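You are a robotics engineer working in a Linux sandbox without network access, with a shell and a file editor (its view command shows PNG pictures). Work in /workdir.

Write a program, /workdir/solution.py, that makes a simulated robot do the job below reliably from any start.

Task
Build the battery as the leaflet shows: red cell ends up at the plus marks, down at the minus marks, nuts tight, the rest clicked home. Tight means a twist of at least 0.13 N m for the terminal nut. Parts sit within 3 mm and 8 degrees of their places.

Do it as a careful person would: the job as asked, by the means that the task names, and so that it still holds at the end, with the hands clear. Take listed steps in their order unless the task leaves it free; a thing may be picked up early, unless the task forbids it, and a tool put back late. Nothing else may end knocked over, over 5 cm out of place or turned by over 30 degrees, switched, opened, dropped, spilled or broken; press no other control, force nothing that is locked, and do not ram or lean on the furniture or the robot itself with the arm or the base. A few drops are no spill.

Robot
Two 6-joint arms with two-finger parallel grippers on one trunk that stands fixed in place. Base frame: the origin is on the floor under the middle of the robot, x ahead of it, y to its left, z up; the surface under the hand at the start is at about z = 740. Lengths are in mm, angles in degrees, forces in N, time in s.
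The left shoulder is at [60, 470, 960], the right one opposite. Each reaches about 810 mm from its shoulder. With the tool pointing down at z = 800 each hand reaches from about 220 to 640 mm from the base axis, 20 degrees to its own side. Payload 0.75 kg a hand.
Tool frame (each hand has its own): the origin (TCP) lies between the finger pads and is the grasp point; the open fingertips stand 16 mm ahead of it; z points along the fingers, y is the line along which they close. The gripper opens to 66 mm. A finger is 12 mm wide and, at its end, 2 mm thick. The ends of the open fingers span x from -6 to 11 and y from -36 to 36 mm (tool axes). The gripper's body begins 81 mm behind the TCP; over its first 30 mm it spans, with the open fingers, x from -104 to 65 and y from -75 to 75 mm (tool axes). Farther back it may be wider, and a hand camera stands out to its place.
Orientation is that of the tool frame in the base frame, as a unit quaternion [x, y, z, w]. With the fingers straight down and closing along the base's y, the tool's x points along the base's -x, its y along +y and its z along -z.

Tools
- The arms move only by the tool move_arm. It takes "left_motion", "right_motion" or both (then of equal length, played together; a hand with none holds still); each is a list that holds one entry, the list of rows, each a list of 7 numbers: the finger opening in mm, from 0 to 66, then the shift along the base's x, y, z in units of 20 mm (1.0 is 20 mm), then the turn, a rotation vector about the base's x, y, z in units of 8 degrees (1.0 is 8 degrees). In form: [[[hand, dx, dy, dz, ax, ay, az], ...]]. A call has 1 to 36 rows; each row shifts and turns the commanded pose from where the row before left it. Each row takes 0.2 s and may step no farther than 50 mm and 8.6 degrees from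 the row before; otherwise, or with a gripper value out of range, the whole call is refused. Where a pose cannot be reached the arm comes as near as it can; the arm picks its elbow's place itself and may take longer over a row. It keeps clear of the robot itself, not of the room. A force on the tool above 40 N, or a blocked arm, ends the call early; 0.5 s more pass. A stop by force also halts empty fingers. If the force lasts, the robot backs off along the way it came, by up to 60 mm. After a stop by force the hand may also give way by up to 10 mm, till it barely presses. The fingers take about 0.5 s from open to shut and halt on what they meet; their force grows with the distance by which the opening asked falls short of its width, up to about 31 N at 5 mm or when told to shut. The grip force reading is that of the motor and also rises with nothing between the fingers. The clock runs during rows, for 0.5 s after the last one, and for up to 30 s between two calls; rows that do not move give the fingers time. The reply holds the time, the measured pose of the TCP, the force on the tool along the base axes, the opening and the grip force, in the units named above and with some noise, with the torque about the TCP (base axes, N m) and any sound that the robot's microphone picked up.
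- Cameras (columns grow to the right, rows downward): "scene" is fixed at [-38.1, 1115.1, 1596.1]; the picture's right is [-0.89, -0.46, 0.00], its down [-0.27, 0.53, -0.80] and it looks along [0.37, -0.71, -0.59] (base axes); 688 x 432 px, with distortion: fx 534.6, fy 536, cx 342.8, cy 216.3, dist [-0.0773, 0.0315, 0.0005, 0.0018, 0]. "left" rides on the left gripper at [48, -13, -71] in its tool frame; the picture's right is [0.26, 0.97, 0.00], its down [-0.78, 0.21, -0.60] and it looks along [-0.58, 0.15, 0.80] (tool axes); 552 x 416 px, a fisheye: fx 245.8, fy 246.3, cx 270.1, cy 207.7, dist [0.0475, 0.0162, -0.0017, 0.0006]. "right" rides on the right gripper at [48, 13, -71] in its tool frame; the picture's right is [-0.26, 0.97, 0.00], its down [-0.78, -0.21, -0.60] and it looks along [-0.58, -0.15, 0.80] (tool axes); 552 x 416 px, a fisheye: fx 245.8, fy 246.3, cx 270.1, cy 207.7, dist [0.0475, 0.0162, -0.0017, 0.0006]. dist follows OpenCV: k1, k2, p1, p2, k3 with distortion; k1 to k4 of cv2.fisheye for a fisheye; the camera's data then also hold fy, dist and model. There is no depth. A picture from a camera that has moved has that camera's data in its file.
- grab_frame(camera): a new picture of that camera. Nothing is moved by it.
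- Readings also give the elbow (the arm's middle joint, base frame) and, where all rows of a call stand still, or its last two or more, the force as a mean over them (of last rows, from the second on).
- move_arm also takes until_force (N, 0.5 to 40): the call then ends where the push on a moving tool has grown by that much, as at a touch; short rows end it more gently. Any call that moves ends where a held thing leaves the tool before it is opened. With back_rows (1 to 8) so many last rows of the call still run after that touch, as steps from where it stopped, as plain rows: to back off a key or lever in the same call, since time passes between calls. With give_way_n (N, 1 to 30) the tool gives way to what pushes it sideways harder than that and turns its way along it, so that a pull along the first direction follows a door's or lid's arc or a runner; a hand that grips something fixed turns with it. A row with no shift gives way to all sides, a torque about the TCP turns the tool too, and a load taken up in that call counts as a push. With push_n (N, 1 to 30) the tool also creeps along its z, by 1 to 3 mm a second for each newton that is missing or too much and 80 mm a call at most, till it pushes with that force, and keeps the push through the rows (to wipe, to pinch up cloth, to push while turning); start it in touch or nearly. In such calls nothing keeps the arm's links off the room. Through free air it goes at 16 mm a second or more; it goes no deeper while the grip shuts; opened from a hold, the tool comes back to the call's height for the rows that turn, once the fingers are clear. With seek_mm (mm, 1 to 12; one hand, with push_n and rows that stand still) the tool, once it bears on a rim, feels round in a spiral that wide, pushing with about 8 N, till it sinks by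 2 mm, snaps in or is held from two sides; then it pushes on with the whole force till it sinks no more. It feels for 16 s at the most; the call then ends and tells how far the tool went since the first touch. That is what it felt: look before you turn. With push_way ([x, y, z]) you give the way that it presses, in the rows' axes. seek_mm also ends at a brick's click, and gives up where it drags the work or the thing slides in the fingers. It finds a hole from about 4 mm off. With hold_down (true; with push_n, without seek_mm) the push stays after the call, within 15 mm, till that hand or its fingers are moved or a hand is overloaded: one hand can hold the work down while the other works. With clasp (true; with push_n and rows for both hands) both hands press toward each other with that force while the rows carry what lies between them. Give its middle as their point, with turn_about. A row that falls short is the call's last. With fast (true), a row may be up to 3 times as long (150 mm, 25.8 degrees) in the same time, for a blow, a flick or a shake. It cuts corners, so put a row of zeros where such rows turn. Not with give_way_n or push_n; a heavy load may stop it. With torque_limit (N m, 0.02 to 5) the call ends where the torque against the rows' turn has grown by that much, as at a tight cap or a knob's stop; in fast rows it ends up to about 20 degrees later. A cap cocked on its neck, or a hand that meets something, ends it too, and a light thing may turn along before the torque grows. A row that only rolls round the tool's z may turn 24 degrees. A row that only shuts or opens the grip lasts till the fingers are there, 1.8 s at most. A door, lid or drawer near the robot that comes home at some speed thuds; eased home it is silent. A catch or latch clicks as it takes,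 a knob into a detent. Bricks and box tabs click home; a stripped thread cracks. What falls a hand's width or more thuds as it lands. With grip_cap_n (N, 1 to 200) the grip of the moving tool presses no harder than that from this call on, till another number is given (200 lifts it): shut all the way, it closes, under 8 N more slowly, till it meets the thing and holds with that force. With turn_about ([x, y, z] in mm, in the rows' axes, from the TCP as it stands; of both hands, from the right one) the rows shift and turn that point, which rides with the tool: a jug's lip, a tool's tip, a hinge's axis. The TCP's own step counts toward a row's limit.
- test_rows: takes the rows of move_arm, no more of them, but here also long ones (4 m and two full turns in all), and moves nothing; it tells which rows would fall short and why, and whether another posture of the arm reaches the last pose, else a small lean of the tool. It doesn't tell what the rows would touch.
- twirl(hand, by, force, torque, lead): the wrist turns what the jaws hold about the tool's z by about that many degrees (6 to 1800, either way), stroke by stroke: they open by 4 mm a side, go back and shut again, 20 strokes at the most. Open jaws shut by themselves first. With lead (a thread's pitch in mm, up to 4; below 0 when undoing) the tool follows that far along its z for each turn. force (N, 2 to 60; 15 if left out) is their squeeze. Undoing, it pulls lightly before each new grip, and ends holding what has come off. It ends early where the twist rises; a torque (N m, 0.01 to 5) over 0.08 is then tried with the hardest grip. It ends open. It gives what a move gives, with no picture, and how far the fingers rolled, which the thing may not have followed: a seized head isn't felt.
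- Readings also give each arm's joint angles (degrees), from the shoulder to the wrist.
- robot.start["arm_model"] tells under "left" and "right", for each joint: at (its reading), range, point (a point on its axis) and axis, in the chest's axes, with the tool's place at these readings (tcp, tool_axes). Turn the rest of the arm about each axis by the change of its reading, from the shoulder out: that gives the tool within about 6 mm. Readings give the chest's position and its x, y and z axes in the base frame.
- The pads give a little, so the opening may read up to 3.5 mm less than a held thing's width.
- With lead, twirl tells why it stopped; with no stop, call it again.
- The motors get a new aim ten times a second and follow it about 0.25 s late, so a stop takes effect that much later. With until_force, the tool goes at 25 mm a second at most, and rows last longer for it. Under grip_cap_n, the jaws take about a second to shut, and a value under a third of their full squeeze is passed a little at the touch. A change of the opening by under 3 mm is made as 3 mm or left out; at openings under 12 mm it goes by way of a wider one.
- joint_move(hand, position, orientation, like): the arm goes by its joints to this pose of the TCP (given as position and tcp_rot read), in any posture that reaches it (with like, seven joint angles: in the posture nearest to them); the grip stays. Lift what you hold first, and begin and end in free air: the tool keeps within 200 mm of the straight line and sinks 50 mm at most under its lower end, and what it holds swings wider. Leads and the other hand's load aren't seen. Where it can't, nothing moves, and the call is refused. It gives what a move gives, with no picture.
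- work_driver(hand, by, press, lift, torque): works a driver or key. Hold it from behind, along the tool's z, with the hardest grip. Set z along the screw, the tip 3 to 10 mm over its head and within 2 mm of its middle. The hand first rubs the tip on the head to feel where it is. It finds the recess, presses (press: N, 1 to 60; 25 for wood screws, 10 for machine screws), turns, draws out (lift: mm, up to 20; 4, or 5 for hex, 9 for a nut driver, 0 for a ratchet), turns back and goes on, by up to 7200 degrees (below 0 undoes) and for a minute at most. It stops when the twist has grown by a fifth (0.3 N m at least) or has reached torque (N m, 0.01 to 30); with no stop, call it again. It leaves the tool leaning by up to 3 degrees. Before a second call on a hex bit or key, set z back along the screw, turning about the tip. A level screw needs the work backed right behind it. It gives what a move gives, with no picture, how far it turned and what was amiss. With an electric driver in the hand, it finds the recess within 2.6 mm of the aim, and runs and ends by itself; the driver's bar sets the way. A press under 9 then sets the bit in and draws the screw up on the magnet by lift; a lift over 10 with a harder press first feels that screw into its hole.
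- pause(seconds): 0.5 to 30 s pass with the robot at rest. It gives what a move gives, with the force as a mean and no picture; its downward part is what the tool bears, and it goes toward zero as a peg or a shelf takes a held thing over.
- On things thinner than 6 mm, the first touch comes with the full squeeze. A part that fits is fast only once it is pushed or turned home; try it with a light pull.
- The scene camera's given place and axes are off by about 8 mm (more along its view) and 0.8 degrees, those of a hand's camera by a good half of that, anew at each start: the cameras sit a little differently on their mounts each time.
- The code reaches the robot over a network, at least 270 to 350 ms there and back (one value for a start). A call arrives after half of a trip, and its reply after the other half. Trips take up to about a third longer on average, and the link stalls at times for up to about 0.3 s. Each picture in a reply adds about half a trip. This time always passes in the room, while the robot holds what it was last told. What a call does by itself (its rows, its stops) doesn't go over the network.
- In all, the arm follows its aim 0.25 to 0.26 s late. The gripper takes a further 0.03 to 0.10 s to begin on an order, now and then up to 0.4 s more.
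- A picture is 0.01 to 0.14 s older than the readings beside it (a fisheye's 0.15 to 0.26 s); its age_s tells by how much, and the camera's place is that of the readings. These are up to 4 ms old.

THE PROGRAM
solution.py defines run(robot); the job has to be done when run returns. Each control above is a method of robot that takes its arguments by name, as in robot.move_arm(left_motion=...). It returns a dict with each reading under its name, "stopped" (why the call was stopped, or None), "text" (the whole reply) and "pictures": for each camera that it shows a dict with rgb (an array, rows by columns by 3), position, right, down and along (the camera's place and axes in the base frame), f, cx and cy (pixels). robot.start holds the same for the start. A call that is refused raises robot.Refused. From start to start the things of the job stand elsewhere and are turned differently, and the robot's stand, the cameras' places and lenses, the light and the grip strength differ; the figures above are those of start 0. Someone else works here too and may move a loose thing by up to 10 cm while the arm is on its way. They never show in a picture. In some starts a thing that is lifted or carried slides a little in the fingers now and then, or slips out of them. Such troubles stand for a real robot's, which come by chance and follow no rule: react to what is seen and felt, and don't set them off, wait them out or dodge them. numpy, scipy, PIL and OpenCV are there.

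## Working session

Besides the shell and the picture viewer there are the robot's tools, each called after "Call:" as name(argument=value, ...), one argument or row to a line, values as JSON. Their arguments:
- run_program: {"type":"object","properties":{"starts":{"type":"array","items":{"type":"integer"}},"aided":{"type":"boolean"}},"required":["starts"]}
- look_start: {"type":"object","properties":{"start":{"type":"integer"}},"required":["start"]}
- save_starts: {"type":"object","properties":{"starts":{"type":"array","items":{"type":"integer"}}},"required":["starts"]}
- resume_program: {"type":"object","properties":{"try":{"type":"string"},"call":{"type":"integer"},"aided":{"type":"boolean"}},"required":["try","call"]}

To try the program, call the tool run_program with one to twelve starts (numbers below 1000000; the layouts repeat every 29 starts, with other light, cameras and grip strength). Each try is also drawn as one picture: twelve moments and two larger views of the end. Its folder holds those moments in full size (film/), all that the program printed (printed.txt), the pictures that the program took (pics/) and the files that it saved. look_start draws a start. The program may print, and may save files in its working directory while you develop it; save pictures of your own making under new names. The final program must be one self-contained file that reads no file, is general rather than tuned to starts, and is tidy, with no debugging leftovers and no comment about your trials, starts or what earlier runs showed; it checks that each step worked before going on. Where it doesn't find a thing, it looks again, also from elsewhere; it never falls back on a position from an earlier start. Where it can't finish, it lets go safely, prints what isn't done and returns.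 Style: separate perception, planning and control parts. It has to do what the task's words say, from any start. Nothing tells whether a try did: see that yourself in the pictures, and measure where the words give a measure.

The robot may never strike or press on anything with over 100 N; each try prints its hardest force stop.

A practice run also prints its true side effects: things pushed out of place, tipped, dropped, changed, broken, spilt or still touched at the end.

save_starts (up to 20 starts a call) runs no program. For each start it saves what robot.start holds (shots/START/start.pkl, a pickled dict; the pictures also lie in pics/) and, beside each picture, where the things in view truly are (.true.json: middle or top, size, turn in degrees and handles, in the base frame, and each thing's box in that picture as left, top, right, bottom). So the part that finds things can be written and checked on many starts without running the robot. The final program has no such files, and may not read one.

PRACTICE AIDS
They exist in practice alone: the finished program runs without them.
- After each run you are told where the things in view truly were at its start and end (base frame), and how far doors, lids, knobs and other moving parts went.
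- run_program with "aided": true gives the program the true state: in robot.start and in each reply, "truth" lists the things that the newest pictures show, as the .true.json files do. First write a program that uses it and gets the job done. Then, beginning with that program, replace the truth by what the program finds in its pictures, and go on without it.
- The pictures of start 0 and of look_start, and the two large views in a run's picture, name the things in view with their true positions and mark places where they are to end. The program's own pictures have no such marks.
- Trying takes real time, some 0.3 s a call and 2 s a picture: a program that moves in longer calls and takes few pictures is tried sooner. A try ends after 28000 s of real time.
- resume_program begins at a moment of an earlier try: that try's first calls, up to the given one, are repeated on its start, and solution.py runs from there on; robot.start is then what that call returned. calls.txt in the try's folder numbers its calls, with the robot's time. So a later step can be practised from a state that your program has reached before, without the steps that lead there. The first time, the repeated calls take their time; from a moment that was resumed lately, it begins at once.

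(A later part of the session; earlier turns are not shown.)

```bash
cd /workdir && cat src/00* src/10* src/15* src/25* src/30*
```

```text
"""Builds the long-range battery of the leaflet with two arms, guided by the hand cameras."""

import collections
import contextlib
import copy
import functools
import itertools
import math
import re

import cv2
import numpy as np
from scipy.spatial import ConvexHull
from scipy.spatial.transform import Rotation

# ======================================================================================
# GEOMETRY: poses are 4 x 4 matrices, lengths are in mm, angles in degrees
# ======================================================================================

TABLE = 740.0
EX, EY, EZ = np.eye(3)
DOWN = np.diag([-1.0, 1.0, -1.0])
SIDES = ("left", "right")


def norm(v):
    return float(np.linalg.norm(v))


def unit(v):
    v = np.asarray(v, float)
    return v / np.maximum(np.linalg.norm(v, axis=-1, keepdims=True), 1e-12)


def wrap(angle, period=360.0):
    return (angle + period / 2) % period - period / 2


def heading(v):
    return math.degrees(math.atan2(v[1], v[0]))


def bearing(angle):
    return np.array([math.cos(math.radians(angle)), math.sin(math.radians(angle)), 0.0])


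def angle_between(a, b):
    return math.degrees(math.acos(np.clip(unit(a) @ unit(b), -1, 1)))


def turn(vector):
    """Rotation matrix of a rotation vector."""
    return cv2.Rodrigues(np.radians(np.asarray(vector, float)))[0]


def turn_vector(rot):
    return Rotation.from_matrix(rot).as_rotvec(degrees=True)


def turn_onto(a, b):
    """The smallest rotation that takes direction a to direction b."""
    axis = np.cross(unit(a), unit(b))
    return turn(unit(axis if norm(axis) > 1e-9 else np.cross(a, [0.3, 0.5, 0.8])) * angle_between(a, b))


def pose(at=(0, 0, 0), rot=None):
    frame = np.eye(4)
    frame[:3, 3] = at
    if rot is not None:
        frame[:3, :3] = rot
    return frame


def flat_pose(at, yaw):
    return pose(at, turn(EZ * yaw))


def inverse(frame):
    return pose(-frame[:3, :3].T @ frame[:3, 3], frame[:3, :3].T)


def carry(frame, points):
    return np.asarray(points, float) @ frame[:3, :3].T + frame[:3, 3]


def shifted(frame, by):
    return pose(frame[:3, 3] + by, frame[:3, :3])


def turned_about(frame, rot, point):
    return pose(point + rot @ (frame[:3, 3] - point), rot @ frame[:3, :3])


def gap(a, b):
    """Shift and turn, in the outer frame, that take pose a to pose b."""
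    return b[:3, 3] - a[:3, 3], turn_vector(b[:3, :3] @ a[:3, :3].T)


def offset_of(frame, reference):
    """Three shifts and three turns of a pose, in the frame of another."""
    offset = inverse(reference) @ frame
    return np.r_[offset[:3, 3], turn_vector(offset[:3, :3])]


def blend(a, b, share):
    shift, spin = gap(a, b)
    return pose(a[:3, 3] + shift * share, turn(spin * share) @ a[:3, :3])


def nudge(step):
    """Small pose from three shifts and three turns."""
    return pose(step[:3], turn(step[3:]))


class Solid:
    """A convex body: the points p with normals @ p <= offsets."""

    def __init__(self, normals, offsets, corners):
        self.normals, self.offsets, self.corners = normals, offsets, corners
        self.middle = corners.mean(0)
        self.radius = np.linalg.norm(corners - self.middle, axis=1).max()

    @classmethod
    def hull(cls, corners):
        corners = np.asarray(corners, float)
        planes = np.unique(np.round(ConvexHull(corners).equations, 5), axis=0)
        return cls(planes[:, :3], -planes[:, 3], corners)

    @classmethod
    def box(cls, xs, ys, zs):
        return cls.hull(list(itertools.product(xs, ys, zs)))

    @classmethod
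    def rod(cls, x, y, radius, zs):
        return cls.hull([bearing(a) * radius + [x, y, z] for a in range(0, 360, 30) for z in zs])

    def moved(self, frame):
        normals = self.normals @ frame[:3, :3].T
        return Solid(normals, self.offsets + normals @ frame[:3, 3], carry(frame, self.corners))

    def distance(self, points):
        """Lower bound of the distance of each point; negative inside."""
        return (points @ self.normals.T - self.offsets).max(-1)

    def hides(self, eye, points, margin):
        """Which points have this body, grown by margin, between them and the eye."""
        room = self.offsets + margin - self.normals @ eye
        rate = (points - eye) @ self.normals.T
        rate = np.where(np.abs(rate) < 1e-9, 1e-9, rate)
        hit = room / rate
        enter = np.where(rate < 0, hit, 0.0).max(1)
        leave = np.where(rate > 0, hit, 1.0).min(1)
        return enter < np.minimum(leave, 1.0)


def placed(solids, frame):
    return [solid.moved(frame) for solid in solids]


def distance_to(solids, points):
    return np.min([solid.distance(points) for solid in solids] + [np.full(len(points), 1e3)], 0)


def spread_about(frame, point, shifts, turns):
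    """Covariance of a pose in its own frame, from deviations along the outer axes and about a point."""
    swing = np.eye(6)
    swing[:3, 3:] = np.radians(np.cross(np.eye(3), frame[:3, 3] - point)).T
    swing = np.kron(np.eye(2), frame[:3, :3].T) @ swing
    return swing @ np.diag(np.r_[shifts, turns]**2.0) @ swing.T


# ======================================================================================
# GEOMETRY: the arm. Joints: waist, shoulder, elbow, forearm roll, wrist pitch, wrist roll
# ======================================================================================

SIGN = {"left": 1, "right": -1}
SHOULDER = {side: np.array([60.0, 470.0 * SIGN[side], 960.0]) for side in SIDES}
UPPER_ARM, FOREARM, HAND_LENGTH, ELBOW_OFFSET = 305.9, 300.0, 199.7, 11.24
LONGEST_SPAN = 601.0
JOINT_LOW = np.array([-175.0, -104.0, 2.0, -175.0, -105.0, -175.0])
JOINT_HIGH = np.array([175.0, 70.0, 178.0, 175.0, 126.0, 175.0])


def arm_frames(side, q):
    """Pose of the tool, and a point on and the direction of each joint's axis."""
    rot = turn(EZ * q[0])
    elbow = SHOULDER[side] + rot @ turn(EY * (q[1] + ELBOW_OFFSET)) @ EZ * UPPER_ARM
    hinge = rot @ EY
    rot = rot @ turn(EY * (q[1] + q[2]))
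    wrist, forearm = elbow + rot @ EZ * FOREARM, rot @ EZ
    rot = rot @ turn(EZ * q[3])
    pitch = rot @ EY
    rot = rot @ turn(EY * q[4]) @ turn(EZ * q[5])
    points = np.array([SHOULDER[side], SHOULDER[side], elbow, wrist, wrist, wrist])
    return pose(wrist + rot @ EZ * HAND_LENGTH, rot), points, np.array([EZ, hinge, hinge, forearm, pitch, rot @ EZ])


def forward(side, q):
    return arm_frames(side, q)[0]


def jacobian(side, q):
    """Shift of the TCP and turn of the tool for one degree of each joint."""
    tool, points, axes = arm_frames(side, q)
    return np.vstack([np.radians(np.cross(axes, tool[:3, 3] - points)).T, axes.T])


def wrist_of(side, tool):
    """From the shoulder to the wrist."""
    return tool[:3, 3] - tool[:3, 2] * HAND_LENGTH - SHOULDER[side]


def within_reach(side, tool):
    """The pose itself, or drawn level toward the shoulder until the arm can take it."""
    wrist = wrist_of(side, tool)
    excess = norm(wrist[:2]) - math.sqrt(LONGEST_SPAN**2 - wrist[2]**2)
    return shifted(tool, -max(excess, 0) * bearing(heading(wrist)))


def joints_for(side, tool, near=None):
    """Joint angles for a tool pose, with the elbow up and, if given, nearest to other angles."""
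    wrist = wrist_of(side, tool)
    span = np.clip(norm(wrist), 50, UPPER_ARM + FOREARM - 1e-3)
    upper = math.degrees(math.atan2(math.hypot(wrist[0], wrist[1]), wrist[2])
                         - math.acos((UPPER_ARM**2 + span**2 - FOREARM**2) / (2 * UPPER_ARM * span)))
    bend = math.degrees(math.acos((span**2 - UPPER_ARM**2 - FOREARM**2) / (2 * UPPER_ARM * FOREARM)))
    rest = (turn(EZ * heading(wrist)) @ turn(EY * (upper + bend))).T @ tool[:3, :3]
    q = np.array([heading(wrist), upper - ELBOW_OFFSET, bend + ELBOW_OFFSET, heading(rest[:2, 2]),
                  math.degrees(math.acos(np.clip(rest[2, 2], -1, 1))), heading([-rest[2, 0], rest[2, 1]])])
    if near is not None:
        flipped = q * [1, 1, 1, 1, -1, 1] + [0, 0, 0, 180, 0, 180]
        q = min((near + wrap(option - near) for option in (q, flipped)), key=lambda option: norm(option - near))
    return q


def within_limits(q, margin):
    return bool(((q > JOINT_LOW + margin) & (q < JOINT_HIGH - margin)).all())


def eased(count):
    """Shares of a way for about so many rows, the last of them ever shorter."""
    steps = np.cumsum([1.0] * (count - 1) + ([0.6, 0.3, 0.1] if count > 1 else [1.0]))
    return steps / steps[-1]


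def straight_path(side, q, target, step=30.0):
    """Joint angles along the straight way of the tool to a pose."""
    start, path = forward(side, q), []
    shift, spin = gap(start, target)
    count = max(1, math.ceil(norm(shift) / step), math.ceil(norm(spin) / 7.0))
    for share in eased(count):
        q = joints_for(side, within_reach(side, blend(start, target, share)), q)
        path.append(q)
    return path


def joint_path(side, q, goal, step=40.0):
    """Joint angles along the straight way in joint space, close enough for one row each."""
    fine = [forward(side, q + (goal - q) * share) for share in np.linspace(0, 1, 9)]
    gaps = [gap(a, b) for a, b in zip(fine, fine[1:])]
    count = math.ceil(8 * max(max(norm(shift) / step, norm(spin) / 7.5) for shift, spin in gaps) + 1e-6)
    return [q + (goal - q) * share for share in eased(count)]


# ======================================================================================
# PERCEPTION 2: the gripper and where its camera sits
# ======================================================================================

OPEN = 66.0
TIP = np.array([3.7, 0.0, 16.0])

# Corners of one finger in the tool frame: x, distance outward from the gripping face, z
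FINGER_BLADE = [(-1.2, 0, 16), (8.6, 0, 16), (-1.2, 2.3, 16), (8.6, 2.3, 16), (17, 4, -25), (17, 20, -25),
                (-16, 20, -25), (-26, 6.5, -52), (-26, 28, -52)]
FINGER_ROOT = [(17, 4, -25), (17, 20, -25), (27, 5, -42), (27, 27, -42), (27, 7, -55), (27, 28, -55),
               (-26, 6.5, -52), (-26, 28, -52), (-20, 8, -81), (20, 8, -81), (-20, 34, -81), (20, 34, -81)]
# The finger rail, the two cameras and the wrist, as spans in x, y and z
HAND_BOXES = [((-25, 25), (-75, 75), (-111, -81)), ((-104, -25), (-22, 22), (-125, -81)),
              ((20, 65), (-30, 30), (-95, -62)), ((-35, 35), (-40, 40), (-215, -111))]
HAND_BODY = [Solid.box(*spans) for spans in HAND_BOXES]


def nominal_mount(side):
    """The camera's pose in the tool frame, as the robot reports it."""
    s = SIGN[side]
    u, _, v = np.linalg.svd([[0.256 * s, -0.7757, -0.5769], [0.9667, 0.2055 * s, 0.1528 * s], [0, -0.5968, 0.8024]])
    return pose([48.0, -12.8 * s, -70.9], u @ v)


@functools.cache
def one_finger(sign):
    return [Solid.hull([(x, sign * out, z) for x, out, z in part]) for part in (FINGER_BLADE, FINGER_ROOT)]


def finger_solids(width):
    return [solid for sign in (-1, 1) for solid in placed(one_finger(sign), pose(sign * width / 2 * EY))]


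@functools.cache
def hand_points(width):
    """Points all over the fingers and on the front and sides of the hand's body."""
    points = []
    for sign, back in itertools.product((-1, 1), (0, 5, 11, 19, 29, 41, 55, 68)):
        xs = (-1.2 - 0.365 * back, 8.6 + 0.2 * back + 0.4 * max(back - 41, 0) * (back < 60) + 5 * (back > 60))
        inner, outer = 0.1 * back, min(2.3 + 0.43 * back, 28)
        points += [(x, sign * (width / 2 + out), 16 - back) for out in (inner, outer)
                   for x in np.linspace(*xs, 3 + back // 25)]
    for xs, ys, zs in HAND_BOXES:
        front = itertools.product(*(np.linspace(*span, 2 + int(span[1] - span[0]) // 20) for span in (xs, ys)))
        points += [(x, y, zs[1]) for x, y in front] + list(itertools.product(xs, ys, (zs[0], sum(zs) / 2)))
    return np.array(points, float)


def finger_shape(width):
    edges = Edges()
    for s in (-1, 1):
        y = s * width / 2
        edges += line_edges([-1.15, y, 16], [-23.4, y + s * 6.2, -45], [-1, -0.5 * s, 0], "dark", 3)
        edges += line_edges([0, y, 16], [7.5, y, 16], [0, -0.5 * s, 1], "dark", 1)
        edges += line_edges([8.62, y + s * 2.25, 16], [16.82, y + s * 19.96, -25], [1, 0.3 * s, 0.3], "dark", 2.3)
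    return lambda eye: edges


def find_mount(side, shots):
    """The camera's true pose in the tool frame, from (view, opening) pairs of the empty hand; None on failure."""
    sights = [(view, finger_shape(width)) for view, width in shots]
    for view, _ in sights:
        view.eye, view.blinds = nominal_mount(side), []
    shifts = grid(1.5, 12 * EX, 10 * EY, 15 * EZ)
    fits = [fit_pose(sights, scan(view, shape, [pose()], shifts)[1], [6, 6, 6, 0.4, 0.4, 0.4], pose(), (10, 6, 3, 2))
            for view, shape in sights]
    best = max(fits, key=lambda fit: fit.support)
    return inverse(best.pose) @ nominal_mount(side) if best.good(0.6) else None


# ======================================================================================
# PERCEPTION 3: the parts' shapes. A part's frame lies in the middle of its underside as
# it is fitted; the housing's x points to the socket
# ======================================================================================

DECK = 44.0
ROWS = (-74.75, -49.0, -20.3, 5.4)
HOLES = [(x, y) for x in ROWS for y in (-12.85, 12.85)]
STUDS = (-61.85, -7.45)
STUD_TOP = 92.0
BLOCK_MIDDLE = sum(STUDS) / 2
FUSE_SLOT, BOARD_SLOT, SOCKET, SOCKET_TOP = 37.65, 58.45, 79.55, 55.2

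HOUSING_SOLIDS = [Solid.box((-91, 91), (-27.5, 27.5), (0, DECK - 1)),
                  Solid.box((SOCKET - 4.4, SOCKET + 4.4), (-10, 10), (DECK, SOCKET_TOP)),
                  *(Solid.rod(x, 0, 4.5, (DECK, 63)) for x in STUDS),
                  *(Solid.rod(x, 0, 2.6, (63, STUD_TOP)) for x in STUDS)]
SPACER_LIPS = [Solid.box((end * 51.5, end * 53.5), (-25, 25), (7, 13)) for end in (-1, 1)]
DISC_SOLIDS = [Solid.rod(0, 0, 22.5, (0, 2)), Solid.rod(0, 0, 7.6, (2, 11))]
NUT_SOLIDS = [Solid.rod(0, 0, 9.5, (4, 14)), Solid.rod(0, 0, 6, (0, 4))]
FUSE_SOLIDS = [Solid.box((-4.5, 4.5), (-14.5, 14.5), (0, 21.3)), Solid.box((-0.5, 0.5), (-12.5, 12.5), (-12.6, 0))]


def housing_shape(eye):
    edges = frame_edges((-91, 91), (-27.5, 27.5), DECK, "any", 5)
    for x, y in HOLES:
        edges += ring_edges(np.array([x, y, DECK - 0.8]), 10.97, "hole", 20)
    edges += frame_edges((FUSE_SLOT - 1.6, FUSE_SLOT + 1.6), (-12.95, 12.95), DECK - 0.8, "hole", 2.5)
    edges += frame_edges((BOARD_SLOT - 4.3, BOARD_SLOT + 4.3), (-16.4, 16.4), DECK - 0.8, "hole", 2.5)
    edges += box_edges(eye, (SOCKET - 4.4, SOCKET + 4.4), (-9.95, 9.95), (DECK, SOCKET_TOP), "amber", "bright")
    for x, y in itertools.product((-91, 91), (-27.5, 27.5)):
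        edges += line_edges([x, y, 4], [x, y, DECK], [np.sign(x), np.sign(y), 0], "any", 5)
    return edges.unhidden(eye, HOUSING_SOLIDS)


def cell_shape(eye):
    steep = unit(eye - 35 * EZ)[2]
    edges = rod_sides(eye, 0, 0, 10.5, (8, 56), "any" if abs(steep) > 0.8 else "teal", 3)
    edges += rod_sides(eye, 0, 0, 10.5, (59, 69.5), "red") + rod_rim(eye, 69.4 * EZ, 10.5, 1, "red")
    edges += rod_rim(eye, 0.4 * EZ, 10.5, -1, "any" if steep < -0.3 else "teal", 18)
    band = ring_edges(58.3 * EZ, 10.5, "red", 20)
    edges += Edges(band.points, band.along, -EZ, "red")[(unit(eye - band.points) * band.across).sum(1) > 0.12]
    if unit(eye - 70 * EZ)[2] > 0.3:
        edges += ring_edges(70.2 * EZ, 4.1, "red", 12, inward=True)
    if unit(eye)[2] < -0.3:
        edges += ring_edges(0 * EZ, 9.0, "bright", 24)
    return edges


def spacer_shape(eye):
    edges = box_edges(eye, (-56, 56), (-27.5, 27.5), (0, 7), "yellow", spacing=4)
    for x, y in HOLES:
        edges += bore_edges(eye, x - BLOCK_MIDDLE, y, 11.1, (0, 7), "yellow", 14)
    return edges.unhidden(eye, SPACER_LIPS, 0.6)


def disc_shape(eye):
    edges = rod_edges(eye, 22.5, (0, 2), "orange", 36) + rod_edges(eye, 7.6, (2, 11), "dark", 20)
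    return edges.unhidden(eye, DISC_SOLIDS)


def nut_shape(eye):
    edges = rod_edges(eye, 9.5, (4, 14), "yellow", 24, "bright")
    for z, up in ((14, 1), (0, -1)):
        if unit(eye - z * EZ)[2] * up > 0.3:
            edges += ring_edges(z * EZ, 2.55, "hole", 10)
    return edges


def cover_shape(eye):
    return box_edges(eye, (-56, 56), (-27.5, 27.5), (0, 30), "blue", spacing=3)


def fuse_shape(eye):
    edges = box_edges(eye, (-4.5, 4.5), (-14.4, 14.4), (0, 21.3), "orange", spacing=1.5)
    for ys in ((-12.5, -4.5), (4.5, 12.5)):
        blade = box_edges(eye, (-0.5, 0.5), ys, (-12.6, 0), "steel", spacing=1.5)
        edges += blade[blade.points[:, 2] < -1.5]
    return edges.unhidden(eye, FUSE_SOLIDS[:1])


def board_shape(eye):
    edges = box_edges(eye, (-3.9, 3.9), (-16, 16), (0, 42), "green")
    if unit(eye - 42 * EZ)[2] > 0.3:
        low = edges[(edges.points[:, 2] > 20) & (edges.points[:, 2] <= 36)]
        edges = edges[edges.points[:, 2] > 36] + Edges(low.points, low.along, low.across)
        for y in (-10.7, -3.6, 3.6, 10.7):
            edges += frame_edges((-1.9, 1.9), (y - 1.9, y + 1.9), 42.2, "bright", 1.2)
    return edges


def cap_shape(eye):
    return box_edges(eye, (-7.3, 7.3), (-12.8, 12.8), (0, 15.9), "red", spacing=1.5)


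Mark = collections.namedtuple("Mark", "colour least most height")
Pinch = collections.namedtuple("Pinch", "point axis width leans cost")
STEEP, ANY_LEAN = range(-60, 61, 10), range(-180, 180, 15)
UPRIGHT, UPSIDE_DOWN, ON_FACE, ON_EDGE = np.eye(3), turn(EX * 180), turn(EY * 90), turn(EX * 90)


class Kind:
    """A kind of part.

    marks are its blobs as seen from afar (areas in mm2). rests are the ways in which it may be
    found, the usual one first, each with the cost of putting it down that way. A pinch is a place
    where the fingers can take it, the axis along which they close and the angles by which the hand
    may lean about that axis.
    """

    def __init__(self, name, shape, solids, marks, rests, pinches, is_round=False, tilts=False):
        self.name, self.shape, self.solids, self.marks = name, shape, solids, marks
        self.pinches, self.is_round, self.tilts = pinches, is_round, tilts
        self.corners = np.vstack([solid.corners for solid in solids])
        self.middle = (self.corners.min(0) + self.corners.max(0)) / 2
        self.radius = np.linalg.norm(self.corners - self.middle, axis=1).max()
        self.is_long = self.radius > 50
        self.twins = [flat_pose((0, 0, 0), yaw) for yaw in range(0, 360, 15 if is_round else 180)]
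        self.rests = [(pose([*(-rot @ self.middle)[:2], -(self.corners @ rot[2]).min()], rot), cost)
                      for rot, cost in rests]

    def bottom(self, frame):
        return carry(frame, self.corners)[:, 2].min()


def pinches_along(xs, z, leans):
    return [Pinch((x, 0, z), EY, 55, leans, abs(x) * 0.04) for x in xs]


HOUSING = Kind("housing", housing_shape, HOUSING_SOLIDS, [Mark("slate", 3000, 22000, 30)], [(UPRIGHT, 0)],
               pinches_along((-70, -45, -20, 0, 20, 45, 70), 24, STEEP))
HOUSING.twins = HOUSING.twins[:1]
CELL = Kind("cell", cell_shape, [Solid.rod(0, 0, 10.5, (0, 70))],
            [Mark("red", 200, 700, 70), Mark("teal", 600, 1700, 12)], [(UPRIGHT, 0), (UPSIDE_DOWN, 0), (ON_FACE, 20)],
            [Pinch((0, 0, 61), EY, 21, range(-90, 91, 15), 0), Pinch((0, 0, 9), EY, 21, range(90, 271, 15), 0)],
            is_round=True)
SPACER = Kind("spacer", spacer_shape, [Solid.box((-56, 56), (-27.5, 27.5), (0, 7)), *SPACER_LIPS],
              [Mark("yellow", 1500, 7000, 12)], [(UPRIGHT, 0)], pinches_along((-40, -20, 0, 20, 40), 5, STEEP), tilts=True)
DISC = Kind("disc", disc_shape, DISC_SOLIDS, [Mark("orange", 750, 2000, 4)], [(UPRIGHT, 0)],
            [Pinch((0, 0, 8), EY, 15, STEEP, 0)], is_round=True, tilts=True)
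NUT = Kind("nut", nut_shape, NUT_SOLIDS, [Mark("yellow", 170, 560, 12)], [(UPRIGHT, 0), (UPSIDE_DOWN, 6), (ON_FACE, 6)],
           [Pinch((0, 0, 9), EY, 19, ANY_LEAN, 0)], is_round=True)
COVER = Kind("cover", cover_shape, [Solid.box((-56, 56), (-27.5, 27.5), (0, 30))], [Mark("blue", 3500, 11000, 24)],
             [(UPRIGHT, 0)], pinches_along((-40, -20, 0, 20, 40), 16, STEEP))
FUSE = Kind("fuse", fuse_shape, FUSE_SOLIDS, [Mark("orange", 330, 900, 6)], [(ON_FACE, 0), (UPRIGHT, math.inf)],
            [Pinch((0, 0, 13), EY, 29, [*range(-135, 136, 15), -50, -40, 40, 50], 0)])
BOARD = Kind("board", board_shape, [Solid.box((-3.9, 3.9), (-16, 16), (0, 42))], [Mark("green", 120, 1400, 32)],
             [(UPRIGHT, 20), (ON_FACE, 0)], [Pinch((0, 0, 35), EX, 7.8, STEEP, 0), Pinch((0, 0, 33), EY, 32, ANY_LEAN, 1)])
CAP = Kind("cap", cap_shape, [Solid.box((-7.5, 7.5), (-13, 13), (0, 16))], [Mark("red", 200, 800, 11)], [(UPRIGHT, 0)],
           [Pinch((0, 0, 10), EY, 26, STEEP, 0), Pinch((0, 0, 10), EX, 15, STEEP, 0.5)])
LOOSE_KINDS = (CELL, SPACER, DISC, NUT, COVER, FUSE, BOARD, CAP)


class Seat:
    """A part's place in the housing.

    The part first meets the rest when it is travel above that place and is let go release above it,
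    by a hand that leans most_lean at the most. Some parts have to be pushed until they click.
    """

    def __init__(self, name, kind, at, travel, rot=UPRIGHT, release=0, most_lean=46, clicks=False):
        self.name, self.kind, self.pose = name, kind, pose(at, rot)
        self.travel, self.release, self.most_lean, self.clicks = travel, release, most_lean, clicks


FUSE_SEAT = Seat("fuse", FUSE, (FUSE_SLOT, 0, DECK), 12.6, most_lean=56, clicks=True)
SEATS = [
    *(Seat("plus cell", CELL, (x, y, 4), DECK - 4, release=14) for x, y in HOLES if x in ROWS[0::2]),
    *(Seat("minus cell", CELL, (x, y, 74), DECK - 4, UPSIDE_DOWN, 14) for x, y in HOLES if x in ROWS[1::2]),
    Seat("spacer", SPACER, (BLOCK_MIDDLE, 0, 64), STUD_TOP - 64),
    *(Seat("disc", DISC, (x, 0, 74), STUD_TOP - 74) for x in STUDS),
    *(Seat("nut", NUT, (x, 0, 85), STUD_TOP - 85, most_lean=4) for x in STUDS),
    Seat("cover", COVER, (BLOCK_MIDDLE, 0, 72), 27, clicks=True),
    FUSE_SEAT,
    Seat("board", BOARD, (BOARD_SLOT, 0, 26), DECK - 26, clicks=True),
    Seat("cap", CAP, (SOCKET, 0, DECK), SOCKET_TOP - DECK, clicks=True),
]
```

```bash
cd /workdir && cat src/20*
```

```text
# ======================================================================================
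# PERCEPTION 1: pictures, colours and edge fitting
# ======================================================================================

MAT_COLOUR = np.array([140.0, 180.0, 155.0], np.float32)
SWELL = 0.3

# hue from, hue to, least and most saturation, least and most brightness; the mat sets the white point
COLOURS = {
    "red": (-22, 12, 0.42, 1.1, 0.22, 9),
    "orange": (13, 36, 0.42, 1.1, 0.22, 9),
    "amber": (28, 52, 0.50, 1.1, 0.25, 9),
    "yellow": (38, 74, 0.42, 1.1, 0.20, 9),
    "green": (112, 154, 0.38, 1.1, 0.14, 9),
    "teal": (160, 196, 0.40, 1.1, 0.14, 9),
    "blue": (203, 245, 0.42, 1.1, 0.18, 9),
    "slate": (168, 290, 0.03, 0.30, 0.33, 0.85),
    "mat": (118, 162, 0.13, 0.36, 0.30, 9),
    "white": (-999, 999, -1, 0.17, 0.66, 9),
    "steel": (-999, 999, -1, 0.11, 0.42, 9),
    "dark": (-999, 999, -1, 1.1, -1, 0.30),
}


def ramp(x, edge, width):
    return np.clip((x - edge) / width + 0.5, 0, 1)


def hsv_of(rgb):
    flat = np.ascontiguousarray(rgb, np.float32).reshape(-1, 1, 3) / 255.0
    hsv = cv2.cvtColor(flat, cv2.COLOR_RGB2HSV).reshape(rgb.shape)
    return np.where(hsv[..., 0] > 300, hsv[..., 0] - 360, hsv[..., 0]), hsv[..., 1], hsv[..., 2]


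def likeness(hsv, colour):
    """How much (0 to 1) each pixel looks like the named colour."""
    hue, sat, val = hsv
    if colour == "cell":
        return np.maximum(likeness(hsv, "red"), likeness(hsv, "teal"))
    h0, h1, s0, s1, v0, v1 = COLOURS[colour]
    return (ramp(hue, h0, 8) * ramp(-hue, -h1, 8) * ramp(sat, s0, 0.14) * ramp(-sat, -s1, 0.1)
            * ramp(val, v0, 0.1) * ramp(-val, -v1, 0.16))


def mat_colour(rgb):
    """The colour that the green mat has in a raw picture; None if little of it shows."""
    pixels = rgb[::4, ::4].reshape(-1, 3).astype(np.float32) + 1
    logs = np.log(pixels)
    a, b = logs[:, 1] - logs[:, 0], logs[:, 1] - logs[:, 2]
    green = (a + b > 0.17) & (a > 0) & (a < 0.6) & (b > -0.1) & (b < 0.35) & (pixels[:, 1] > 60)
    counts, a_edges, b_edges = np.histogram2d(a[green], b[green], 40, ((0, 0.8), (-0.3, 0.5)))
    i, j = np.unravel_index(cv2.GaussianBlur(counts, (0, 0), 1.2).argmax(), counts.shape)
    mat = green & (np.abs(a - a_edges[i] - 0.01) < 0.06) & (np.abs(b - b_edges[j] - 0.01) < 0.06)
    return np.median(pixels[mat], 0) if mat.mean() > 0.08 else None


class View:
    """A colour-balanced picture, its lens, the camera's pose and the bodies that block its sight."""

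    def __init__(self, picture, eye, mat, blinds=(), side=None, motors=None):
        self.eye, self.blinds, self.layers = eye, list(blinds), {}
        self.side, self.motors = side, motors
        self.rgb = cv2.GaussianBlur(picture["rgb"].astype(np.float32) * (MAT_COLOUR / mat), (0, 0), 0.6)
        self.focal = np.array([picture["f"], picture.get("fy", picture["f"])])
        self.centre = np.array([picture["cx"], picture["cy"]])
        self.dist = np.asarray(picture["dist"], float)
        self.fisheye = picture["model"] == "fisheye"
        self.size = np.array(self.rgb.shape[1::-1])

    def hsv(self):
        return hsv_of(self.rgb)

    def without_picture(self):
        bare = copy.copy(self)
        bare.rgb, bare.hsv, bare.layers = None, None, None
        return bare

    def layer(self, kind):
        """A blurred map that is high on the inner side of edges of this kind."""
        if kind not in self.layers:
            if kind in ("hole", "bright"):
                raw = np.log(self.rgb.sum(-1) + 30) * (-1.2 if kind == "hole" else 2.0)
            else:
                raw = likeness(self.hsv, kind)
            self.layers[kind] = cv2.GaussianBlur(raw.astype(np.float32), (0, 0), 1.2)
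        return self.layers[kind]

    def lens(self, p):
        """Pixels of points given in the camera's frame."""
        k = self.dist
        if self.fisheye:
            radial = np.maximum(np.hypot(p[..., 0], p[..., 1]), 1e-9)
            angle = np.arctan2(radial, p[..., 2])
            a2 = np.minimum(angle * angle, 3.0)
            xy = p[..., :2] * (angle * (1 + a2 * (k[0] + a2 * (k[1] + a2 * (k[2] + a2 * k[3])))) / radial)[..., None]
        else:
            x, y = p[..., 0] / p[..., 2], p[..., 1] / p[..., 2]
            r2 = x * x + y * y
            swell = 1 + r2 * (k[0] + r2 * (k[1] + r2 * k[4]))
            xy = np.stack([x * swell + 2 * k[2] * x * y + k[3] * (r2 + 2 * x * x),
                           y * swell + k[2] * (r2 + 2 * y * y) + 2 * k[3] * x * y], -1)
        return xy * self.focal + self.centre

    def project(self, points):
        return self.lens(carry(inverse(self.eye), points))

    def rays(self, pixels):
        """Unit directions, in the outer frame, of n x 2 pixels."""
        flat = ((np.asarray(pixels, float) - self.centre) / self.focal).reshape(-1, 1, 2)
        undo = cv2.fisheye.undistortPoints if self.fisheye else cv2.undistortPoints
        xy = undo(flat, np.eye(3), self.dist).reshape(-1, 2)
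        return unit(np.column_stack([xy, np.ones(len(xy))])) @ self.eye[:3, :3].T

    def on_level(self, pixels, z):
        """Where the rays of these pixels meet the level plane at height z."""
        rays = self.rays(pixels)
        return self.eye[:3, 3] + rays * ((z - self.eye[2, 3]) / np.minimum(rays[:, 2:], -1e-3))

    def inside(self, pixels, border=4):
        within = ((pixels > border) & (pixels < self.size - 1 - border)).all(-1)
        if self.fisheye:
            within &= np.linalg.norm(pixels - self.size / 2, axis=-1) < 0.505 * self.size[0] - border
        return within

    def sees(self, points, others=(), margin=1.0):
        """Which points lie in the picture with nothing in front of them."""
        seen = self.inside(self.project(points))
        for solid in self.blinds + list(others):
            seen &= ~solid.hides(self.eye[:3, 3], points, margin)
        return seen

    def sample(self, pixels, image=None):
        image = self.rgb if image is None else image
        flat = pixels.reshape(-1, 2).astype(np.float32)
        rows = np.concatenate([flat, np.zeros((512 - len(flat) % 512, 2), np.float32)]).reshape(-1, 512, 2)
        values = cv2.remap(image, rows, None, cv2.INTER_LINEAR, borderMode=cv2.BORDER_REPLICATE)
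        return values.reshape(-1, *image.shape[2:])[:len(flat)].reshape(*pixels.shape[:-1], *image.shape[2:])


class Edges:
    """Points on a body's edges: place, direction along and across (outward), and the kind of contrast.

    A kind is the colour on the inner side; "hole" is darker inside, "bright" lighter inside.
    """

    def __init__(self, points=None, along=None, across=None, kind="any"):
        self.points = np.zeros((0, 3)) if points is None else np.asarray(points, float)
        self.along = np.broadcast_to(np.zeros(3) if along is None else along, self.points.shape)
        self.across = np.broadcast_to(np.zeros(3) if across is None else across, self.points.shape)
        self.kinds = np.broadcast_to(np.asarray(kind, "U8"), len(self.points))

    def __len__(self):
        return len(self.points)

    def __getitem__(self, keep):
        return Edges(self.points[keep], self.along[keep], self.across[keep], self.kinds[keep])

    def __add__(self, other):
        return Edges(*(np.concatenate([getattr(self, name), getattr(other, name)])
                       for name in ("points", "along", "across", "kinds")))

    def moved(self, frame):
        rot = frame[:3, :3].T
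        return Edges(carry(frame, self.points), self.along @ rot, self.across @ rot, self.kinds)

    def unhidden(self, eye, solids, margin=-0.4):
        keep = np.ones(len(self), bool)
        for solid in solids:
            keep &= ~solid.hides(eye, self.points, margin)
        return self[keep]

    def in_picture(self, view):
        """Pixels and outward pixel normals of edges given in the view's outer frame."""
        pixels = view.project(self.points)
        along = unit(view.project(self.points + 0.1 * self.along) - pixels)
        normals = along[:, ::-1] * [1, -1]
        outward = ((view.project(self.points + 0.1 * self.across) - pixels) * normals).sum(1)
        return pixels, normals * np.where(outward < 0, -1, 1)[:, None]


def line_edges(a, b, across, kind, spacing=2.0):
    a, b = np.asarray(a, float), np.asarray(b, float)
    count = max(2, int(norm(b - a) / spacing))
    shares = (np.arange(count) + 1.0) / (count + 1)
    return Edges(a + shares[:, None] * (b - a), unit(b - a), unit(across), kind)


def ring_edges(centre, radius, kind, count=24, inward=False):
    angles = (np.arange(count) + 0.5) * 2 * np.pi / count
    out = np.column_stack([np.cos(angles), np.sin(angles), np.zeros(count)])
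    return Edges(centre + radius * out, np.cross(EZ, out), -out if inward else out, kind)


def frame_edges(xs, ys, z, kind, spacing=2.0):
    """The four sides of a level rectangle."""
    edges = Edges()
    for end, sign in ((0, -1), (1, 1)):
        edges += line_edges([xs[end], ys[0], z], [xs[end], ys[1], z], sign * EX, kind, spacing)
        edges += line_edges([xs[0], ys[end], z], [xs[1], ys[end], z], sign * EY, kind, spacing)
    return edges


def rod_sides(eye, x, y, radius, zs, kind, spacing=2.0):
    """The two straight outlines of an upright cylinder, as seen from eye."""
    to_eye = np.array([eye[0] - x, eye[1] - y, 0.0])
    edges = Edges()
    if norm(to_eye) > radius * 1.3:
        for sign in (-1, 1):
            out = bearing(heading(to_eye) + sign * math.degrees(math.acos(radius / norm(to_eye))))
            foot = np.array([x, y, 0.0]) + radius * out
            edges += line_edges(foot + zs[0] * EZ, foot + zs[1] * EZ, out, kind, spacing)
    return edges


def rod_rim(eye, centre, radius, up, kind, count=24, near_kind=None):
    """The rim of an upright cylinder's end (up: 1 top, -1 bottom) where it is outline, else as near_kind."""
    ring = ring_edges(np.asarray(centre, float), radius, kind, count)
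    facing = (unit(eye - ring.points) * ring.across).sum(1)
    if (eye[2] - centre[2]) * up > 0:
        edges = ring[facing < 0.03]
        if near_kind:
            edges += ring_edges(np.asarray(centre, float), radius, near_kind, count)[facing > 0.12]
        return edges
    return Edges(ring.points, ring.along, ring.across + up * EZ, kind)[facing > 0.03]


def rod_edges(eye, radius, zs, kind, count=24, near_kind=None):
    """The whole outline of a cylinder round the z axis."""
    return (rod_sides(eye, 0, 0, radius, zs, kind) + rod_rim(eye, zs[0] * EZ, radius, -1, kind, count, near_kind)
            + rod_rim(eye, zs[1] * EZ, radius, 1, kind, count, near_kind))


def bore_edges(eye, x, y, radius, zs, kind, count=18):
    """The outline of what shows through a round hole."""
    edges = Edges()
    for z, other in (zs, zs[::-1]):
        ring = ring_edges(np.array([x, y, z]), radius, kind, count, inward=True)
        through = ring.points + (eye - ring.points) * (other - z) / (eye[2] - z + 1e-6)
        edges += ring[np.hypot(through[:, 0] - x, through[:, 1] - y) < radius + 0.1]
    return edges


def box_edges(eye, xs, ys, zs, kind, crease=None, spacing=2.0):
    """The outline of a box as seen from eye; with crease, also the edges between two visible faces."""
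    limits = np.array([xs, ys, zs], float)
    faces = {(axis, end): (eye[axis] - limits[axis, end]) * (2 * end - 1) for axis in range(3) for end in (0, 1)}
    edges = Edges()
    for first, second in itertools.combinations(faces, 2):
        shown = int(faces[first] > 0) + int(faces[second] > 0)
        if first[0] == second[0] or not shown or (shown == 2 and not crease):
            continue
        if shown == 2 and min(faces[first], faces[second]) < 0.15 * norm(eye - limits.mean(1)):
            continue
        ends, across = limits.T.copy(), np.zeros(3)
        for axis, end in (first, second):
            ends[:, axis], across[axis] = limits[axis, end], 2 * end - 1
        if shown == 2:
            across[second[0]] = 0
        edges += line_edges(*ends, across, kind if shown == 1 else crease, spacing)
    return edges


def contrast(inner, outer, kinds):
    """How well (0 to 1) the colours on the two sides of each edge suit its kind."""
    suits = np.ones(inner.shape[:-1], np.float32)
    for kind in np.unique(kinds):
        rows = kinds == kind
        if kind in ("hole", "bright"):
            ratio = np.log((outer[rows].sum(-1) + 20) / (inner[rows].sum(-1) + 20))
            suits[rows] = np.clip(ratio / 0.7 if kind == "hole" else -ratio / 0.2, 0, 1)
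        elif kind != "any":
            suits[rows] = np.clip(likeness(hsv_of(inner[rows]), kind) - likeness(hsv_of(outer[rows]), kind), 0, 1)
    return suits


def search_edges(view, pixels, normals, kinds, reach):
    """Along each normal, the offset in pixels of the best suited edge, and how sure it is (0 to 1)."""
    offsets = np.arange(-2 * reach - 4, 2 * reach + 4.5) / 2
    line = pixels[:, None] + offsets[None, :, None] * normals[:, None]
    sideways = (normals[:, ::-1] * [1, -1])[:, None]
    profile = sum(view.sample(line + step * sideways) for step in (-1.2, 0, 1.2)) / 3
    slope = np.linalg.norm(profile[:, 5:-3] - profile[:, 3:-5], axis=-1)
    offsets = offsets[4:-4]
    sure = contrast(profile[:, :-8], profile[:, 8:], kinds) * slope / (slope + 8)
    peak = np.zeros_like(sure, bool)
    peak[:, 1:-1] = (slope[:, 1:-1] >= slope[:, :-2]) & (slope[:, 1:-1] > slope[:, 2:])
    merit = sure * peak * np.sqrt(slope) * np.exp(-0.5 * (offsets / (0.8 * reach + 0.5))**2)
    best = np.clip(merit.argmax(1), 1, len(offsets) - 2)
    rows = np.arange(len(best))
    before, at, after = (slope[rows, best + k] for k in (-1, 0, 1))
    fine = np.clip(0.5 * (before - after) / np.minimum(before - 2 * at + after, -1e-6), -0.5, 0.5)
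    return offsets[best] + 0.5 * fine, (sure * peak)[rows, best]


class Fit:
    """A fitted pose, its covariance in its own frame, and how many of the expected edges were there."""

    def __init__(self, frame, covariance, found, expected, kinds=None):
        self.pose, self.covariance, self.found = frame, covariance, found
        self.support = found / max(expected, 1)
        self.by_kind = kinds or {}

    def good(self, support=0.55, found=12):
        return self.support >= support and self.found >= found


def visible_edges(view, shape, frame, others=()):
    """The edges of a shape at this pose that the view should show, in the shape's own frame.

    Edges that run away from the eye are thinned out as much as they look shortened.
    """
    eye = carry(inverse(frame), view.eye[:3, 3])
    edges = shape(eye)
    lengths = np.linalg.norm(np.cross(edges.along, unit(edges.points - eye)), axis=1)
    edges = edges[np.diff(np.round(np.cumsum(lengths)), prepend=0) > 0]
    return edges[view.sees(carry(frame, edges.points), others)] if len(edges) else edges


def scan(view, shape, frames, shifts, others=()):
    """Tries each pose at each shift; returns the best score and pose."""
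    best = (-1.0, frames[0])
    for frame in frames:
        edges = visible_edges(view, shape, frame, others)
        edges = edges[edges.kinds != "any"]
        if len(edges) < 6:
            continue
        edges = edges[np.linspace(0, len(edges) - 1, min(len(edges), 90)).astype(int)].moved(frame)
        normals = edges.in_picture(view)[1]
        pixels = view.project(edges.points[None] + shifts[:, None])
        score = np.zeros(len(shifts))
        for kind in np.unique(edges.kinds):
            rows, layer = edges.kinds == kind, view.layer(kind)
            step = (view.sample(pixels[:, rows] - 2.2 * normals[rows], layer)
                    - view.sample(pixels[:, rows] + 2.2 * normals[rows], layer))
            score += np.clip(step, -0.4, 0.8).sum(1) / (len(edges) + 5)
        if score.max() > best[0]:
            best = (float(score.max()), shifted(frame, shifts[score.argmax()]))
    return best


def grid(step, *reaches):
    """Shifts on a regular grid; each reach is a vector out to the grid's border."""
    spans = [np.linspace(-1, 1, 2 * int(math.ceil(norm(reach) / step)) + 1) for reach in reaches]
    return np.array(list(itertools.product(*spans))) @ np.array(reaches, float)


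def fit_pose(sights, start, spread, expect=None, reaches=(5, 3, 2), others=()):
    """Moves a body from start until its edges lie on those of the pictures.

    sights lists (view, shape) pairs. spread holds the six deviations, or the covariance, of the
    pose that is expected (start, unless given), in the body's own frame. Blur makes light things
    look a little larger or smaller; that swell is fitted along with the pose.
    """
    expect = start if expect is None else expect
    spread = np.asarray(spread, float)
    prior = np.eye(7) / SWELL**2
    prior[:6, :6] = np.linalg.inv(spread if spread.ndim == 2 else np.diag(spread**2))
    frame, swell = start, 0.0
    for reach in reaches:
        marks = []
        for view, shape in sights:
            edges = visible_edges(view, shape, frame, others)
            if len(edges):
                pixels, normals = edges.moved(frame).in_picture(view)
                offset, sure = search_edges(view, pixels, normals, edges.kinds, reach)
                marks.append((view, edges, pixels + offset[:, None] * normals, normals, sure * (sure > 0.2)))
        if not marks:
            return Fit(frame, np.linalg.inv(prior)[:6, :6], 0, 1)
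        sure = np.concatenate([mark[4] for mark in marks])
        kinds = np.concatenate([mark[1].kinds for mark in marks])
        swells = np.where(np.isin(kinds, ("hole", "dark")), -1.0, kinds != "any")

        def misses(trial):
            return swell * swells + np.concatenate([((view.project(carry(trial, edges.points)) - at) * normals).sum(1)
                                                    for view, edges, at, normals, _ in marks])

        miss = misses(frame)
        slopes = np.column_stack([(misses(frame @ nudge(0.05 * axis)) - miss) / 0.05 for axis in np.eye(6)] + [swells])
        for scale in (0.6, 0.4, 0.3, 0.25):
            weights = sure / (1 + (miss / (scale * reach))**2)**2 / 0.7**2
            normal = slopes.T @ (weights[:, None] * slopes) + prior
            step = -np.linalg.solve(normal, slopes.T @ (weights * miss) + prior @ np.r_[offset_of(frame, expect), swell])
            frame, swell = frame @ nudge(step[:6]), swell + step[6]
            miss = misses(frame)
    there = (sure > 0) & (np.abs(miss) < 1.2)
    return Fit(frame, np.linalg.inv(normal)[:6, :6], int(there.sum()), len(there),
               {str(kind): float(there[kinds == kind].mean()) for kind in np.unique(kinds)})
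```

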